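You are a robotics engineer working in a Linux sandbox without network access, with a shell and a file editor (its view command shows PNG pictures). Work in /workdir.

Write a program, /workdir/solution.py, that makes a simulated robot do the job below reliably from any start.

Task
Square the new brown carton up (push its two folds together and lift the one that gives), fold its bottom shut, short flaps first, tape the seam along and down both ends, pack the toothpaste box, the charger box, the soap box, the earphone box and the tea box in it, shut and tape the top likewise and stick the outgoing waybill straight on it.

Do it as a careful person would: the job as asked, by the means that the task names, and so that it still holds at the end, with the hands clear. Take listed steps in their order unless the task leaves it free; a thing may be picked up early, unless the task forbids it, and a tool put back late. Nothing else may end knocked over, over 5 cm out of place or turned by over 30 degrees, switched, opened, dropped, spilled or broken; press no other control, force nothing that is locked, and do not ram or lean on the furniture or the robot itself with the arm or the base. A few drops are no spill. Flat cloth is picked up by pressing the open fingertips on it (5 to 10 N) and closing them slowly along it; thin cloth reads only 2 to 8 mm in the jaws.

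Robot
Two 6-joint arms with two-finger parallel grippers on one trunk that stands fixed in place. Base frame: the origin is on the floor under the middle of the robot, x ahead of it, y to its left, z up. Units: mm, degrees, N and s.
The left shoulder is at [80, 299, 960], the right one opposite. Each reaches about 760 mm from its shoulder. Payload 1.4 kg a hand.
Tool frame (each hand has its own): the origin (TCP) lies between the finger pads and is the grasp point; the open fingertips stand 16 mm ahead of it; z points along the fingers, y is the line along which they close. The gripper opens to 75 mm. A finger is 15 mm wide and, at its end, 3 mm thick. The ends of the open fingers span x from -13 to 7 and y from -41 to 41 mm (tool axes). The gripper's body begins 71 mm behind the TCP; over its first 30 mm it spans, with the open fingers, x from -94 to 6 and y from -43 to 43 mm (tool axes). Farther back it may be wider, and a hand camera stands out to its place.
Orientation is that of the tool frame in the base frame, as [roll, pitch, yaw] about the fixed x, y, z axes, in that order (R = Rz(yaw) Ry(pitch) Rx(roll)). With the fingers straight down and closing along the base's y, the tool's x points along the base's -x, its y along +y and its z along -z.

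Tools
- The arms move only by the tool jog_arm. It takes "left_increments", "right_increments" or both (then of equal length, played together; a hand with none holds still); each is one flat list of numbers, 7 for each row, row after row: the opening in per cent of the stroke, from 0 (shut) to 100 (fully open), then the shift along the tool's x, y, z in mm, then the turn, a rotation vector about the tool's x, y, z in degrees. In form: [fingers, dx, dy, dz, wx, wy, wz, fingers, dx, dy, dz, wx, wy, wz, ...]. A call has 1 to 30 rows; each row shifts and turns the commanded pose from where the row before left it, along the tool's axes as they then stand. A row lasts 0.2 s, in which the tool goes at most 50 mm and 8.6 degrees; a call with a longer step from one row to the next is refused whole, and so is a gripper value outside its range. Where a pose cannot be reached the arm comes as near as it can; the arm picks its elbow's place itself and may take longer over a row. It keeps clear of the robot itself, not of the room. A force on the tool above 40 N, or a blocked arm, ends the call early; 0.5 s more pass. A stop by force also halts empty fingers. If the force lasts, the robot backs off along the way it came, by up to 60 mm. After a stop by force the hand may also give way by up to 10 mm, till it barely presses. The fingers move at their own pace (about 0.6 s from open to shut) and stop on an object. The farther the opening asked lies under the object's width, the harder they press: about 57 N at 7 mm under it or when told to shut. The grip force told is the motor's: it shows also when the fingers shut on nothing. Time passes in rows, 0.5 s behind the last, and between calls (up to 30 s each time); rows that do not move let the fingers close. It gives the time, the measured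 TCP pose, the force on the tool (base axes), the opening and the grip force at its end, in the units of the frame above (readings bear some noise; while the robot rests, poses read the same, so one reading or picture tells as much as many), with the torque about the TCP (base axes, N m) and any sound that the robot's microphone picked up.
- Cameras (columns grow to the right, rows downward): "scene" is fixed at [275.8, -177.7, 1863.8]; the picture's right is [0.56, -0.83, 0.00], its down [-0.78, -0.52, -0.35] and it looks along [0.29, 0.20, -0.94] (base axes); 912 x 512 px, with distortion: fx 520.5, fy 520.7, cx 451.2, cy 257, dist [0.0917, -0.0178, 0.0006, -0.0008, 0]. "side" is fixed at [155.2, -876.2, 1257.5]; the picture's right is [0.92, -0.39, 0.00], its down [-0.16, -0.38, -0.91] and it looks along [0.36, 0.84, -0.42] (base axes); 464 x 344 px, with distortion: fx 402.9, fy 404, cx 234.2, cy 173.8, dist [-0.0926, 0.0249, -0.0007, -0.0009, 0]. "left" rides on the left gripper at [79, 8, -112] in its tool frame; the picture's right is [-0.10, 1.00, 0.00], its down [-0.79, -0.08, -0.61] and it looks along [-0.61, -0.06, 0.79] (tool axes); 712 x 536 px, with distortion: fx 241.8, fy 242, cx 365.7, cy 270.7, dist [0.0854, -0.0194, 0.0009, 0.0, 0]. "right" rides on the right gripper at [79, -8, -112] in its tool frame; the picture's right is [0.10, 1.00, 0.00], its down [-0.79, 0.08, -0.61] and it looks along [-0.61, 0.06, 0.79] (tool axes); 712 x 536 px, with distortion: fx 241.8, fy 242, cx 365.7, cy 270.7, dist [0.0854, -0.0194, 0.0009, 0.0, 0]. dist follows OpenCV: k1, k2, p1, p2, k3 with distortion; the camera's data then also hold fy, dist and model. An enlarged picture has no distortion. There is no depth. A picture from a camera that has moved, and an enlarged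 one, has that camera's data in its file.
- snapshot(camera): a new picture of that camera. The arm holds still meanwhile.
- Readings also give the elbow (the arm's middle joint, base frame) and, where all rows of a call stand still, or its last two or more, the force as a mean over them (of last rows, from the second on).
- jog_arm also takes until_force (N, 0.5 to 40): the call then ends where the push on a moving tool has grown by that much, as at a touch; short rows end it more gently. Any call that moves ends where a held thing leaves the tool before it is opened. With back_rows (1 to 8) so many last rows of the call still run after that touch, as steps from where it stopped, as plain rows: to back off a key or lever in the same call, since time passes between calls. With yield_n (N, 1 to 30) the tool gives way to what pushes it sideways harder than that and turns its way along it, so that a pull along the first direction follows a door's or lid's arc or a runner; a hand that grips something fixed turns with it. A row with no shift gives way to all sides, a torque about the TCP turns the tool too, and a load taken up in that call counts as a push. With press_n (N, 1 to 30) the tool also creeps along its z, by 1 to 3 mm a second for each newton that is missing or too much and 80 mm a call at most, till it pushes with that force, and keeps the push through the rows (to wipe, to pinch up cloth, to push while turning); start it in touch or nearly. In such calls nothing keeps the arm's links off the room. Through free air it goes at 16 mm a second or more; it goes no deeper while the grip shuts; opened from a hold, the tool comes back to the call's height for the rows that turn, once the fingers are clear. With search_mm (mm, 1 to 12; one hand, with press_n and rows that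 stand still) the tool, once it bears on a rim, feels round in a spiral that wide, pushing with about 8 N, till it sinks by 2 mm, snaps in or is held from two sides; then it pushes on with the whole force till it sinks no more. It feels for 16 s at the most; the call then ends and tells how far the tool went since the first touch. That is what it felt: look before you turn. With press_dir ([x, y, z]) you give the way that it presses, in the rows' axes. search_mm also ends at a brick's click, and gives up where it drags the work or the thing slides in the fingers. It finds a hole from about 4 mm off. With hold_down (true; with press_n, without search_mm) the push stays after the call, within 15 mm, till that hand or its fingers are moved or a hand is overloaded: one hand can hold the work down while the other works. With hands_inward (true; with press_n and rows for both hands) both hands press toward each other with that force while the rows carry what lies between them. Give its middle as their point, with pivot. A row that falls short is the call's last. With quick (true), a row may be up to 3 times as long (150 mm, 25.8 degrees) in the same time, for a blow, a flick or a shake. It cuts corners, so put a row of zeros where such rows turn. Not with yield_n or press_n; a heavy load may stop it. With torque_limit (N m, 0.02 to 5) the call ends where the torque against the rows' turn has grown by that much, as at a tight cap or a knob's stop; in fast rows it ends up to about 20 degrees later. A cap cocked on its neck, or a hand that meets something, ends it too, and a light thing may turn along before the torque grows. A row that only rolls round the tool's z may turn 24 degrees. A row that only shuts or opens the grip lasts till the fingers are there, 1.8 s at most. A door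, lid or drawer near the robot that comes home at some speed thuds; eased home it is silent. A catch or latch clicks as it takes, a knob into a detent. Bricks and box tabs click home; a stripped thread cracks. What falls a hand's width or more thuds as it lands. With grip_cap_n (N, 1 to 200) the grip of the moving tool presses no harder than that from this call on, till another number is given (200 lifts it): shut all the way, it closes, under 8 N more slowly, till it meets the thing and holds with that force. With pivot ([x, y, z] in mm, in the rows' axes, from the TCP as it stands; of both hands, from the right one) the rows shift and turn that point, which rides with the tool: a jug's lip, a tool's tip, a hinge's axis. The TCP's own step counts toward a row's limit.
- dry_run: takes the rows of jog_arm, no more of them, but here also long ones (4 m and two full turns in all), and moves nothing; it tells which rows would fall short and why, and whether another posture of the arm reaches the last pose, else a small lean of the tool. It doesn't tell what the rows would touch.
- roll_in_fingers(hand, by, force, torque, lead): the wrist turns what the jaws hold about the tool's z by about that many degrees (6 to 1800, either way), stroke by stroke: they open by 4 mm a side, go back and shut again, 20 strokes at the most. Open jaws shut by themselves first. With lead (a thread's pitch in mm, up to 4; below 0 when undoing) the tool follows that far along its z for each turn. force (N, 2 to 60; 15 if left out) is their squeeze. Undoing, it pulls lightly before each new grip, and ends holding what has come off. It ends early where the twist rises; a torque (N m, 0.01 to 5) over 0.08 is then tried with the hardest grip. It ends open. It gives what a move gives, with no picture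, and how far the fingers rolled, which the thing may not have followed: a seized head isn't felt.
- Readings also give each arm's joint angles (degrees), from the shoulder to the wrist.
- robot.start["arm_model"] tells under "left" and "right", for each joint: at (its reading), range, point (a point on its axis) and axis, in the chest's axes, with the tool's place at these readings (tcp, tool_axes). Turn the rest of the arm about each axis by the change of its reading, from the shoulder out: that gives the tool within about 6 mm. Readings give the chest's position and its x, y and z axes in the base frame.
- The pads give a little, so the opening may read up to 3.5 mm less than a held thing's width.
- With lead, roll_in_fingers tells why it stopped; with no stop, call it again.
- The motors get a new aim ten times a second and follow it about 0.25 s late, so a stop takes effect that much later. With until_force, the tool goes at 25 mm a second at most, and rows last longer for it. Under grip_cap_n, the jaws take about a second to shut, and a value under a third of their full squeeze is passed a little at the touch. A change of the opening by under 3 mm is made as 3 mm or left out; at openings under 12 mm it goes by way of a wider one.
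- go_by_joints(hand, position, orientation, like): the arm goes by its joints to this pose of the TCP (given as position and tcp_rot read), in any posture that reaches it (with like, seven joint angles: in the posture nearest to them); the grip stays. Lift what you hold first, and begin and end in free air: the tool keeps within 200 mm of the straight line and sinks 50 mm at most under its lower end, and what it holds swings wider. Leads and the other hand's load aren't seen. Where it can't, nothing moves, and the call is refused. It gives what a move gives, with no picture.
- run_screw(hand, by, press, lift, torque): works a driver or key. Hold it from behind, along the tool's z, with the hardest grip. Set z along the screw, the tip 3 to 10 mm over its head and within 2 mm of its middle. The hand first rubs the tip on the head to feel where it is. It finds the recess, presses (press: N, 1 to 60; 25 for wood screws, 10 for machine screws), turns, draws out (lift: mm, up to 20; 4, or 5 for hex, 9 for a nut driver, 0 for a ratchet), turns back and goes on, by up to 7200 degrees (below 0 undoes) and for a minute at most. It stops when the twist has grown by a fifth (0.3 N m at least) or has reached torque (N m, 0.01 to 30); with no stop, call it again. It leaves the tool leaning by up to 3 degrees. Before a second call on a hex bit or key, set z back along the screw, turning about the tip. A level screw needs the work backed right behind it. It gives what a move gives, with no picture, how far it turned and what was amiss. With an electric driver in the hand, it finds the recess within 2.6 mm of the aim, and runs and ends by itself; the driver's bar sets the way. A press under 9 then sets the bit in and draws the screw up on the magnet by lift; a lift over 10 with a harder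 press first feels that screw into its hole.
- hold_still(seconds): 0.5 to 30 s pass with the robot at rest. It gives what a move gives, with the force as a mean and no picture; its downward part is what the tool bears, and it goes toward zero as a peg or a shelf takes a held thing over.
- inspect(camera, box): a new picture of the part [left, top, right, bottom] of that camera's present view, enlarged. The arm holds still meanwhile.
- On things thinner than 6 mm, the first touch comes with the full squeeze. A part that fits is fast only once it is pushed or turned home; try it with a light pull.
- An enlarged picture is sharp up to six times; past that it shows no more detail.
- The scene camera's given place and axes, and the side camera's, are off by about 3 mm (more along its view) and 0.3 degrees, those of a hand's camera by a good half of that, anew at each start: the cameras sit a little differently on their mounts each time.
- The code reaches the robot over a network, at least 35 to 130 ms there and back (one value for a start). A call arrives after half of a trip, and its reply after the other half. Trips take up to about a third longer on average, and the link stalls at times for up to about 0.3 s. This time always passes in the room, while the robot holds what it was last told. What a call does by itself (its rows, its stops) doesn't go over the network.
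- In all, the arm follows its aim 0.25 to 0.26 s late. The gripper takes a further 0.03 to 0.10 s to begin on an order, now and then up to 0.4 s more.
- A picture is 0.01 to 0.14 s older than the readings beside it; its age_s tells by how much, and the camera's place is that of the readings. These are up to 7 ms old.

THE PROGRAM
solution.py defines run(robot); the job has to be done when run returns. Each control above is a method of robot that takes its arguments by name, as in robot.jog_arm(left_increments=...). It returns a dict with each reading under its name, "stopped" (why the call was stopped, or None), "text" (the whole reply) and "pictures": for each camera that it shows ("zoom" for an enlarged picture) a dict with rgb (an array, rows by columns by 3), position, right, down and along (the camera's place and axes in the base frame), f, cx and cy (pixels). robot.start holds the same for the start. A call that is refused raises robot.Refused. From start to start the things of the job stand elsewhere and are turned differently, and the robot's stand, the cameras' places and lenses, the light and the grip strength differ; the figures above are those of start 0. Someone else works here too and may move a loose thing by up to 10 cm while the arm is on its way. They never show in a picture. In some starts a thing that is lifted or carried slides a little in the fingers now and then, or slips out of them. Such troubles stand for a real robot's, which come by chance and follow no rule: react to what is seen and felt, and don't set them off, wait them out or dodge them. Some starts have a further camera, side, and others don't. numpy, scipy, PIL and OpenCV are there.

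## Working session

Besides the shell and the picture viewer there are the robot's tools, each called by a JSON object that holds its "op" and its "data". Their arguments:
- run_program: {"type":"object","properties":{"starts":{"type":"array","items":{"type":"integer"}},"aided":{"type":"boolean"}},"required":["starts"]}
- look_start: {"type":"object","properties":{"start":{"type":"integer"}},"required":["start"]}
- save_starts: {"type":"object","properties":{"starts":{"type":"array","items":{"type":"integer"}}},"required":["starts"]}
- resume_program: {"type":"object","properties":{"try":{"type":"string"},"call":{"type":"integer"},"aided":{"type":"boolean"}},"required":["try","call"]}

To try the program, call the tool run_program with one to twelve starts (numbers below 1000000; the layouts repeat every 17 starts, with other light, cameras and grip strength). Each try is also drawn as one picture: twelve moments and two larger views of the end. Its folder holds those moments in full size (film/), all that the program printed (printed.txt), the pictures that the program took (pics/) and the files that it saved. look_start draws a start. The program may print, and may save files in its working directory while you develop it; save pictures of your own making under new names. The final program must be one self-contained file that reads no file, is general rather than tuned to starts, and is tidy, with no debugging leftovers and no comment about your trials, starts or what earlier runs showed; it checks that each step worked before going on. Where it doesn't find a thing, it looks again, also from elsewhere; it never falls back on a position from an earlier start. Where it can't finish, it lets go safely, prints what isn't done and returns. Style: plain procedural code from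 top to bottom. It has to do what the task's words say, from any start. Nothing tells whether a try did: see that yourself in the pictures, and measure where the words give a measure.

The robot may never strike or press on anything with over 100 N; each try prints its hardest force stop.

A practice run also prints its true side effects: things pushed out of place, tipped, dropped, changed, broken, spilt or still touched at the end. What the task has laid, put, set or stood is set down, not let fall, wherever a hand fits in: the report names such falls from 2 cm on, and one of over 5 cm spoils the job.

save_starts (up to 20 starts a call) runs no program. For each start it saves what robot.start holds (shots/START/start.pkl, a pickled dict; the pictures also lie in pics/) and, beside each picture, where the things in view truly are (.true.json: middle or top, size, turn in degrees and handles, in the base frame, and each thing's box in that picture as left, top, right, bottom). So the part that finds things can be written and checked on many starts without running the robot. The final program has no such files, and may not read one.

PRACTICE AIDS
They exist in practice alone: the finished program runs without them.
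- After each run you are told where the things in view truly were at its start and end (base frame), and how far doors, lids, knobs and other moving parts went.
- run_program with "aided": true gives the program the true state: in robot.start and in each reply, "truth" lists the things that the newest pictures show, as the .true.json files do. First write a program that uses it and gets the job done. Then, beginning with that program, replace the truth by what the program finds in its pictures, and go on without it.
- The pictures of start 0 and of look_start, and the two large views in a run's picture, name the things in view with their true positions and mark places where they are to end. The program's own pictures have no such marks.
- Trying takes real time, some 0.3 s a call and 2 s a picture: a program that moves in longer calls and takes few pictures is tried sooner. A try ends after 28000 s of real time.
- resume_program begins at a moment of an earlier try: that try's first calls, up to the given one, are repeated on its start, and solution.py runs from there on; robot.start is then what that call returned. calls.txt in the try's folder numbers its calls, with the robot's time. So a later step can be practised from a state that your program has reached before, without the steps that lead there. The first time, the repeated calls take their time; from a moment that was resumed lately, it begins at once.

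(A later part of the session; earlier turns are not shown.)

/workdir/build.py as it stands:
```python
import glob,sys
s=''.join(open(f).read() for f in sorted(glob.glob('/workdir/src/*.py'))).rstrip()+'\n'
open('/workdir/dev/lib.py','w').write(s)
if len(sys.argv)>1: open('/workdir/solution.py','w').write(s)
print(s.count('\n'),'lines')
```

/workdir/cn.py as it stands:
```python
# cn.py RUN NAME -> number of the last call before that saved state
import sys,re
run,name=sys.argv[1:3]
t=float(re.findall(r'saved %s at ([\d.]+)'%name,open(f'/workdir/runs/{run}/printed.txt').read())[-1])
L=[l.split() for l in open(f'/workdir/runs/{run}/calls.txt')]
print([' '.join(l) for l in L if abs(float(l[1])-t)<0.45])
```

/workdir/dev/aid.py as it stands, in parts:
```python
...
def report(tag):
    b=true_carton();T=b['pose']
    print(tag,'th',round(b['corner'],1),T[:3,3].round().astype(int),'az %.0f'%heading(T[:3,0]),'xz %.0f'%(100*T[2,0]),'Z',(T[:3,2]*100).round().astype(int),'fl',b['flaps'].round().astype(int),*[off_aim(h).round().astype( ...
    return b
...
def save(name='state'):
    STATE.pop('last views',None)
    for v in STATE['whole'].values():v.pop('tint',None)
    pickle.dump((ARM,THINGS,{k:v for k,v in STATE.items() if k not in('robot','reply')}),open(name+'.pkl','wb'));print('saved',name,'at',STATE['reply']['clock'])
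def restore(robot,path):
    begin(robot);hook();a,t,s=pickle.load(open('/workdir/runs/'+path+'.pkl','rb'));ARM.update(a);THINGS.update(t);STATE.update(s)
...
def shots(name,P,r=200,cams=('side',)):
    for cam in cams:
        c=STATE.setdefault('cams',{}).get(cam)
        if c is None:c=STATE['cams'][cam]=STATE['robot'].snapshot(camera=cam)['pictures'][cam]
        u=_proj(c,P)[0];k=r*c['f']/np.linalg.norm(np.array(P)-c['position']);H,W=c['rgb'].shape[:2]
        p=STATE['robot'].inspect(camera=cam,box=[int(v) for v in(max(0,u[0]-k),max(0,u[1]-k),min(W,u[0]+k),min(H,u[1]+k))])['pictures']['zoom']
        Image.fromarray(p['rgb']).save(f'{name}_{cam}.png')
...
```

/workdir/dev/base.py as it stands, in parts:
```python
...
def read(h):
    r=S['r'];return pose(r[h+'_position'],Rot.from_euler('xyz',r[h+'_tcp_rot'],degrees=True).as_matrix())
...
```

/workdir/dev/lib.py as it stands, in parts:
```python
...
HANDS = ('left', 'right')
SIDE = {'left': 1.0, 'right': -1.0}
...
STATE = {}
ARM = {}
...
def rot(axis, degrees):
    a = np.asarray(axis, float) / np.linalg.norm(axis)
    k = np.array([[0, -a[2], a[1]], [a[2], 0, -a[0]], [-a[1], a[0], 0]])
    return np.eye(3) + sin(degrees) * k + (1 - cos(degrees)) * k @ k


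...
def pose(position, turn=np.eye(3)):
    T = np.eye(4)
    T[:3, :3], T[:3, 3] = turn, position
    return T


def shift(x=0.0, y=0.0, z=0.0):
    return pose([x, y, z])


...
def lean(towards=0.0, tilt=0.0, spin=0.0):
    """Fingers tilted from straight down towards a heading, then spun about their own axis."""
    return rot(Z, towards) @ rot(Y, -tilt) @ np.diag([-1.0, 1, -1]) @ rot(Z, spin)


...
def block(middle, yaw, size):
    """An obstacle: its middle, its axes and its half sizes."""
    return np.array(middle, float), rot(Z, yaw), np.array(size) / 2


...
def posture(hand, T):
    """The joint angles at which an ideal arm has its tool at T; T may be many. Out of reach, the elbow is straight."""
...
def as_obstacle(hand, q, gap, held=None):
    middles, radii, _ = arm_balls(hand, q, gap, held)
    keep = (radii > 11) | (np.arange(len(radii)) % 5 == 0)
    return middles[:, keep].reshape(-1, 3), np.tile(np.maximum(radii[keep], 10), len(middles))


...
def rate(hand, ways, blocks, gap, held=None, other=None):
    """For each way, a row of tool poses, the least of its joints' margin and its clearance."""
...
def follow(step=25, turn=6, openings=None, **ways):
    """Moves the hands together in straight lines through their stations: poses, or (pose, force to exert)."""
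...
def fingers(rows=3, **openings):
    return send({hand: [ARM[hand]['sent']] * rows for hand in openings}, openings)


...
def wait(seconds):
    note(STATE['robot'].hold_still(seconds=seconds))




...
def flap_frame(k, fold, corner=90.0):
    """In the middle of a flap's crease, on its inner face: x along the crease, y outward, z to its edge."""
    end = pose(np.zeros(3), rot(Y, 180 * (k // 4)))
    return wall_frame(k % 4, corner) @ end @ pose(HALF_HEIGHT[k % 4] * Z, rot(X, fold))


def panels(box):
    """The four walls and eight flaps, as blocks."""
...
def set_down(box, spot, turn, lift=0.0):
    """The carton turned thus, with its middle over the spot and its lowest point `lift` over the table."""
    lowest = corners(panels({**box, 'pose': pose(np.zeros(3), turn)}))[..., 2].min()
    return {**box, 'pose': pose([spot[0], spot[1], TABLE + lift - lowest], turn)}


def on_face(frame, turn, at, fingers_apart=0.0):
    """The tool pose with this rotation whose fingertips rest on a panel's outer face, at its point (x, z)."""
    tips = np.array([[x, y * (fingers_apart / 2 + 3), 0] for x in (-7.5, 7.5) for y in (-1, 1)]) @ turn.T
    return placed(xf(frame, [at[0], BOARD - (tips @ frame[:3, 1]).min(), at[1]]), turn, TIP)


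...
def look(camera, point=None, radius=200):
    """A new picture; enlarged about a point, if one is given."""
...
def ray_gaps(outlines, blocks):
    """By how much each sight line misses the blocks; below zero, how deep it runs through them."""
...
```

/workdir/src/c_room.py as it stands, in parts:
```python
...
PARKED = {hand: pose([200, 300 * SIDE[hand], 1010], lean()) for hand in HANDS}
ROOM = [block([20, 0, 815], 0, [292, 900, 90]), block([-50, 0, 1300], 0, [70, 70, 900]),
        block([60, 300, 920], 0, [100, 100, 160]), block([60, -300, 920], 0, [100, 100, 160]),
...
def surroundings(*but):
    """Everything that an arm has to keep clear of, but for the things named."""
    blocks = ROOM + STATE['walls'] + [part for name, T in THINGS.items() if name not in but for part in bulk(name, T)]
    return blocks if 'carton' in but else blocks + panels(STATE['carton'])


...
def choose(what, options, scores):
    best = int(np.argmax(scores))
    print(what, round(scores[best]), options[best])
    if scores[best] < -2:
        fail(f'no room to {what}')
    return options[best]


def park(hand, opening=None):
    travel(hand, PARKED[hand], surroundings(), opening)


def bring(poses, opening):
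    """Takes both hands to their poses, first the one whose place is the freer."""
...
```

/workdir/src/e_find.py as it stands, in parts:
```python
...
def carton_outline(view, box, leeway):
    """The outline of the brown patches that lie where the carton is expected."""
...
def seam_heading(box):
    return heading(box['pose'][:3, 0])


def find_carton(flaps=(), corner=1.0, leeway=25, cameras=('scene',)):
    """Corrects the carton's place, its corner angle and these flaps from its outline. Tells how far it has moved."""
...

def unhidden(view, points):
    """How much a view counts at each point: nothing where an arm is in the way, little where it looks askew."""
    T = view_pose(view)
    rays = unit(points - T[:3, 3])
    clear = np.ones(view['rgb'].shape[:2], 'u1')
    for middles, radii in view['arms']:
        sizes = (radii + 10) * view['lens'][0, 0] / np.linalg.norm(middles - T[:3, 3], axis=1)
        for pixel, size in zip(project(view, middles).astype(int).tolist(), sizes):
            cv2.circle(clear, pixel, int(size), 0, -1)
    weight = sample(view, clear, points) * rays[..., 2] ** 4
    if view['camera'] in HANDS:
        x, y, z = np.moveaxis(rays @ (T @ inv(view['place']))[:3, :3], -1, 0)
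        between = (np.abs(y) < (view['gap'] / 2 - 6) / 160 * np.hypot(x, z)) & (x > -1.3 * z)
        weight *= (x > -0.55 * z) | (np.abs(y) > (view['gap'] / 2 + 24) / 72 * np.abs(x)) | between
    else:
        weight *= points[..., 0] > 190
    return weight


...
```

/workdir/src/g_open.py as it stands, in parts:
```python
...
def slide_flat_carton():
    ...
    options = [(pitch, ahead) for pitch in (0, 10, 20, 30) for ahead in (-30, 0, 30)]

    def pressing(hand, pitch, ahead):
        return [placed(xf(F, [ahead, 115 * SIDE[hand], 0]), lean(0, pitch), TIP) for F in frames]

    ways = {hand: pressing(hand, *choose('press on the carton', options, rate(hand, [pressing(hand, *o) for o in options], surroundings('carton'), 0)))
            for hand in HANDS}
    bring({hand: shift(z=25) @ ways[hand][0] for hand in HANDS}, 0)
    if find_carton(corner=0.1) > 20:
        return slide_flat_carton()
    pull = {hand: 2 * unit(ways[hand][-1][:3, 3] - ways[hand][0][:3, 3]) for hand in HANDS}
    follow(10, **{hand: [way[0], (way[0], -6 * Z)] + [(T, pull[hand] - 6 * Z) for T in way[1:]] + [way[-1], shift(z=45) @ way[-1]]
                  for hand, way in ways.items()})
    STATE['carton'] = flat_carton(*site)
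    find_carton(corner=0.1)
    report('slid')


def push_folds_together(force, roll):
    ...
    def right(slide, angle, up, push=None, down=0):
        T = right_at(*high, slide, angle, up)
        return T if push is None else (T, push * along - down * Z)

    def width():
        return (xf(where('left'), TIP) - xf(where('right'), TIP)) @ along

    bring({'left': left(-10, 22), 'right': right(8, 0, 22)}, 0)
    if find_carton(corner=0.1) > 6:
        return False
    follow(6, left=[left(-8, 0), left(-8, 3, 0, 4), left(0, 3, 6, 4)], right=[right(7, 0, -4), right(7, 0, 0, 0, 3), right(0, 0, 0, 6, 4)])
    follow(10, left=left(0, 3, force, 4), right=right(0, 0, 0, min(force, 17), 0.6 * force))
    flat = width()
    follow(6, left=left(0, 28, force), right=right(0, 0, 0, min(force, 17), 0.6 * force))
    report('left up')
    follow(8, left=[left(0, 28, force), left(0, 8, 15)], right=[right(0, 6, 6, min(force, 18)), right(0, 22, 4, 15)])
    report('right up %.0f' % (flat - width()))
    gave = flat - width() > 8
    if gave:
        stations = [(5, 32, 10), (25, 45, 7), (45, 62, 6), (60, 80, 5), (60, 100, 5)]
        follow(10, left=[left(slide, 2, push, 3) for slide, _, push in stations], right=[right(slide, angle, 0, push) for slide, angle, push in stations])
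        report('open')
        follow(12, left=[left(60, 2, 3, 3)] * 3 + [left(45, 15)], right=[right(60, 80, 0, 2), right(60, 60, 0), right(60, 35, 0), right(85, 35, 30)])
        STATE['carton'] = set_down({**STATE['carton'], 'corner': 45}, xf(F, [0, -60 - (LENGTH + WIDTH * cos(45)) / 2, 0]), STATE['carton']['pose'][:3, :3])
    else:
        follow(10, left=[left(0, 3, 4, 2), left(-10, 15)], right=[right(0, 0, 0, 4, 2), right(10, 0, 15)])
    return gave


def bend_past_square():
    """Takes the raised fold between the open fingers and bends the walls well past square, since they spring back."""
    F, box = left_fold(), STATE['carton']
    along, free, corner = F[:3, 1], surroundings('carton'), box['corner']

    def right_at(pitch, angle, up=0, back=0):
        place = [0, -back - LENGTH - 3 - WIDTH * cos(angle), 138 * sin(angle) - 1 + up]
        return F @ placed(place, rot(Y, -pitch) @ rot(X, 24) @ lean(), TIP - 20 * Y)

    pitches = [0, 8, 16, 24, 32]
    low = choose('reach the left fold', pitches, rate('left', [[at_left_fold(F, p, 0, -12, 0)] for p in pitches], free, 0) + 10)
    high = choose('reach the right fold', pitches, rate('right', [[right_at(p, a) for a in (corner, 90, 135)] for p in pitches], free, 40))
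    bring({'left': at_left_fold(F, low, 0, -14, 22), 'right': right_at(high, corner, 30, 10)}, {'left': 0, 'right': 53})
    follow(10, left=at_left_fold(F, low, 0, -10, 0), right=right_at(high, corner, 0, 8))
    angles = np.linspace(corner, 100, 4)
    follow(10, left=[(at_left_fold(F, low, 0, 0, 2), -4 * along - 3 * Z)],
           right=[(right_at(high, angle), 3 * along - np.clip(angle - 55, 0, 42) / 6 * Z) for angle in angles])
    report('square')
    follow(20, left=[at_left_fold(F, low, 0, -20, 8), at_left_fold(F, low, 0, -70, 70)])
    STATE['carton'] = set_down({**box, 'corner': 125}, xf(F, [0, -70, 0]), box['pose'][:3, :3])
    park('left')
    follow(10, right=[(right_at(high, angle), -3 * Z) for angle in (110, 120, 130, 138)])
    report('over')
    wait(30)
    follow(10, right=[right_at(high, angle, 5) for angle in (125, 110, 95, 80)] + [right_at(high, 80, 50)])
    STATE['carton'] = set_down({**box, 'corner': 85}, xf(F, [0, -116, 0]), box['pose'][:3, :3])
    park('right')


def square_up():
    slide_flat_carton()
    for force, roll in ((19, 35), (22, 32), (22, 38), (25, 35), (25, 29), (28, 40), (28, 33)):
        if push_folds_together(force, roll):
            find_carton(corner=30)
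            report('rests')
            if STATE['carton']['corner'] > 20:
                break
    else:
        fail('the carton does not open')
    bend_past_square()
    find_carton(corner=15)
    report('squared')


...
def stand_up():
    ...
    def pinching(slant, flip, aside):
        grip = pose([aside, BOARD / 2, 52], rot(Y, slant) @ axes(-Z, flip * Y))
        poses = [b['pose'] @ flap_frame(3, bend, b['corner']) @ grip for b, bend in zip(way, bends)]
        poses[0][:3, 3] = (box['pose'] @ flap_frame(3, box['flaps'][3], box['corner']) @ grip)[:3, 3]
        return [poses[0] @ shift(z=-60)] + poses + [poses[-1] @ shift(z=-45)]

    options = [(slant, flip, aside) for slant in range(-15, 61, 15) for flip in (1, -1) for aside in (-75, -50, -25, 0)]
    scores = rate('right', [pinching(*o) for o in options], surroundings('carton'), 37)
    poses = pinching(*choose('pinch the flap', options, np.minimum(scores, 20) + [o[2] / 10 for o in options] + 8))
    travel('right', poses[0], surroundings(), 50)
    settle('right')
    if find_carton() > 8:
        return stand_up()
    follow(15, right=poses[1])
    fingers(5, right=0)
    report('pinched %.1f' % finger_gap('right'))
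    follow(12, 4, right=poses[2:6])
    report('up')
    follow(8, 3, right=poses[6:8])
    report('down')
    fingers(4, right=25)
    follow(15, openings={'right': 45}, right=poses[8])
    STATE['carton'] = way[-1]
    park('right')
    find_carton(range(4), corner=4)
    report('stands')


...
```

```bash
cd /workdir
python - <<'EOF'
p='/workdir/src/g_open.py';s=open(p).read()
a=s.index("        stations = [(5, 32, 10)");b=s.index("        STATE['carton'] = set_down({**STATE['carton'], 'corner': 45}")
s=s[:a]+'''        stations = [(32, 10), (45, 7), (62, 6), (80, 5), (95, 5)]
        follow(10, left=[left(0, 4, push, 1) for _, push in stations], right=[right(0, angle, 0, push) for angle, push in stations])
        follow(12, left=[left(0, 16, 5), left(60, 16, 5)], right=[right(0, 95, 0, 5), right(60, 95, 0, 5)])
        report('open')
        follow(12, left=[left(60, 16, 2), left(55, 16), left(40, 20), left(20, 45)],
               right=[right(60, 75, 0, 2), right(60, 55, 0), right(60, 30, 0), right(85, 30, 45)])
'''+s[b:]
s=s.replace("((19, 35), (22, 32), (22, 38), (25, 35), (25, 29), (28, 40), (28, 33))","((21, 38), (23, 35), (23, 41), (26, 38), (26, 32), (28, 40), (28, 35))")
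s=s.replace("    wait(30)\n","    wait(10)\n")
s=s.replace("    if find_carton(corner=0.1) > 6:\n        return False\n","    if carton_moved():\n        return False\n")
s=s.replace("    if find_carton(corner=0.1) > 20:\n","    if carton_moved():\n").replace("    if find_carton() > 8:\n","    if carton_moved():\n")
s=s.replace("+ poses + [poses[-1] @ shift(z=-45)]","+ poses + [pose(poses[-1][:3, 3] + 62 * Z, rot(way[-1]['pose'][:3, 0], -12) @ poses[-1][:3, :3])]")
s=s.replace("    fingers(4, right=25)\n    follow(15, openings={'right': 45}, right=poses[8])\n","    fingers(4, right=25)\n    follow(15, openings={'right': 70}, right=poses[8])\n")
s=s.replace("    poses = pinching(*choose('pinch the flap', options, np.minimum(scores, 20) + [o[2] / 10 for o in options] + 8))","    poses = pinching(*choose('pinch the flap', options, np.minimum(scores, 20) + [o[2] / 15 for o in options]))")
open(p,'w').write(s)
p='/workdir/src/e_find.py';s=open(p).read()
s=s.replace('''def unhidden(view, points):''','''def carton_moved():
    """Tells whether the carton's outline has left its known place; if so, finds it again with the arms away."""
    box = STATE['carton']
    seen = carton_outline(look('scene', box['pose'][:3, 3], 280), box, 110)
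    if len(seen[1]) < 25 or np.mean(np.abs(ray_gaps([seen], panels(box))) < 6) > 0.6:
        return False
    for hand in HANDS:
        follow(**{hand: shift(z=40) @ ARM[hand]['aim']})
        park(hand)
    find_carton(leeway=110)
    return True


def unhidden(view, points):''')
open(p,'w').write(s)
p='/workdir/src/c_room.py';s=open(p).read()
s=s.replace("block([20, 0, 815], 0, [292, 900, 90])","block([20, 0, 820], 0, [300, 900, 100])")
open(p,'w').write(s)
EOF
cat > src/h_flaps.py <<'EOF'


# ---------------------------------------------------------------- folding the flaps

def with_folds(box, flaps, fold):
    folds = box['flaps'].copy()
    folds[list(flaps)] = fold
    return {**box, 'flaps': folds}


def best_pair(what, ways, scores, gap):
    """Of each hand's ways, the two that score best together without the hands meeting."""
    rights = np.argsort(-scores['right'])[:40]
    pairs, joint = [], []
    for left in np.argsort(-scores['left'])[:12]:
        other = as_obstacle('left', posture('left', ways['left'][left]), gap)
        apart = rate('right', ways['right'][rights], [], gap, None, other) + 10
        pairs += [(left, right) for right in rights]
        joint += list(np.minimum(np.minimum(apart, scores['right'][rights]), scores['left'][left]) + 0.1 * scores['left'][left])
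    return dict(zip(HANDS, choose(what, pairs, joint)))


def fold_pair(flaps, turns, stations):
    """Folds two facing flaps, one with each hand, through these angles and forces, and holds them till the creases set."""
    box = STATE['carton']

    def touching(hand, turn, fold):
        return on_face(box['pose'] @ flap_frame(flaps[hand], fold, box['corner']), turn, (0, 56))

    def push(hand, fold, force):
        return touching(hand, chosen[hand], fold), -force * (box['pose'] @ flap_frame(flaps[hand], fold, box['corner']))[:3, 1]

    last = stations[-1][0]
    folds = (-20, 40, 90, last)
    ways = {hand: np.array([[touching(hand, turn, fold) for fold in folds] for turn in turns[hand]]) for hand in HANDS}
    scores = {hand: np.min([rate(hand, ways[hand][:, k:k + 1], surroundings('carton') + panels(with_folds(box, flaps.values(), max(fold, 0))), 0)
                            for k, fold in enumerate(folds)], 0) for hand in HANDS}
    chosen = {hand: turns[hand][k] for hand, k in best_pair('fold the flaps', ways, scores, 0).items()}
    bring({hand: push(hand, -22, 0)[0] for hand in HANDS}, 0)
    if carton_moved():
        return fold_pair(flaps, turns, stations)
    follow(10, **{hand: [push(hand, *station) for station in stations] for hand in HANDS})
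    report('folded')
    wait(10)
    back = [(last - 20, 3), (0.5 * last, 0)]
    follow(12, **{hand: [push(hand, *station) for station in back] + [shift(z=30) @ push(hand, 0.3 * last, 0)[0]] for hand in HANDS})
    STATE['carton'] = with_folds(box, flaps.values(), 0.6 * last)
    for hand in HANDS:
        park(hand)
    find_carton(range(4), corner=4)
    report('rest')


def fold_short_flaps(last=145):
    seam = seam_heading(STATE['carton'])
    turns = {hand: [lean(seam + 180 * (hand == 'left') + aside, tilt, spin) for aside in range(-60, 61, 15) for tilt in (15, 25, 35, 45)
                    for spin in range(-60, 61, 20)] for hand in HANDS}
    fold_pair({'left': 0, 'right': 1}, turns, [(0, 0), (25, 4), (55, 7), (90, 8)] + [(fold, 8) for fold in np.linspace(90, last, 3)[1:]])


def fold_long_flaps():
    seam = seam_heading(STATE['carton'])
    turns = {hand: [lean(seam + 90 * SIDE[hand] + aside, tilt, spin) for aside in range(-90, 91, 15) for tilt in (30, 40, 50, 60)
                    for spin in range(-60, 61, 30)] for hand in HANDS}
    fold_pair({'left': 3, 'right': 2}, turns, [(0, 0), (20, 4), (50, 8), (75, 9), (90, 11)])
EOF
python build.py; python cn.py 055_start9 state; cat > solution.py <<'EOF'
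import sys; sys.path.insert(0,'/workdir/dev')
from aid import *
def run(robot):
    restore(robot,'055_start9/state')
    fold_short_flaps(105);shots('a',[390,-20,920],200,('scene',));fold_long_flaps();shots('b',[390,-20,920],200,('scene',));save()
EOF
```

```text
1296 lines
['189 283.6 s jog_arm', '190 283.7 s inspect']
```

```bash
cd /workdir && cat solution.py && wc -l src/*.py dev/*.py
```

```text
import sys; sys.path.insert(0,'/workdir/dev')
from aid import *
def run(robot):
    restore(robot,'055_start9/state')
    fold_short_flaps(105);shots('a',[390,-20,920],200,('scene',));fold_long_flaps();shots('b',[390,-20,920],200,('scene',));save()
   106 src/a_base.py
   337 src/b_arm.py
    60 src/c_carton.py
    70 src/c_room.py
   156 src/d_see.py
   263 src/e_find.py
   239 src/g_open.py
    65 src/h_flaps.py
    57 dev/aid.py
   119 dev/base.py
   155 dev/exp.py
  1296 dev/lib.py
    31 dev/off.py
    65 dev/plan.py
     7 dev/truths.py
    79 dev/vis.py
  3105 total
```

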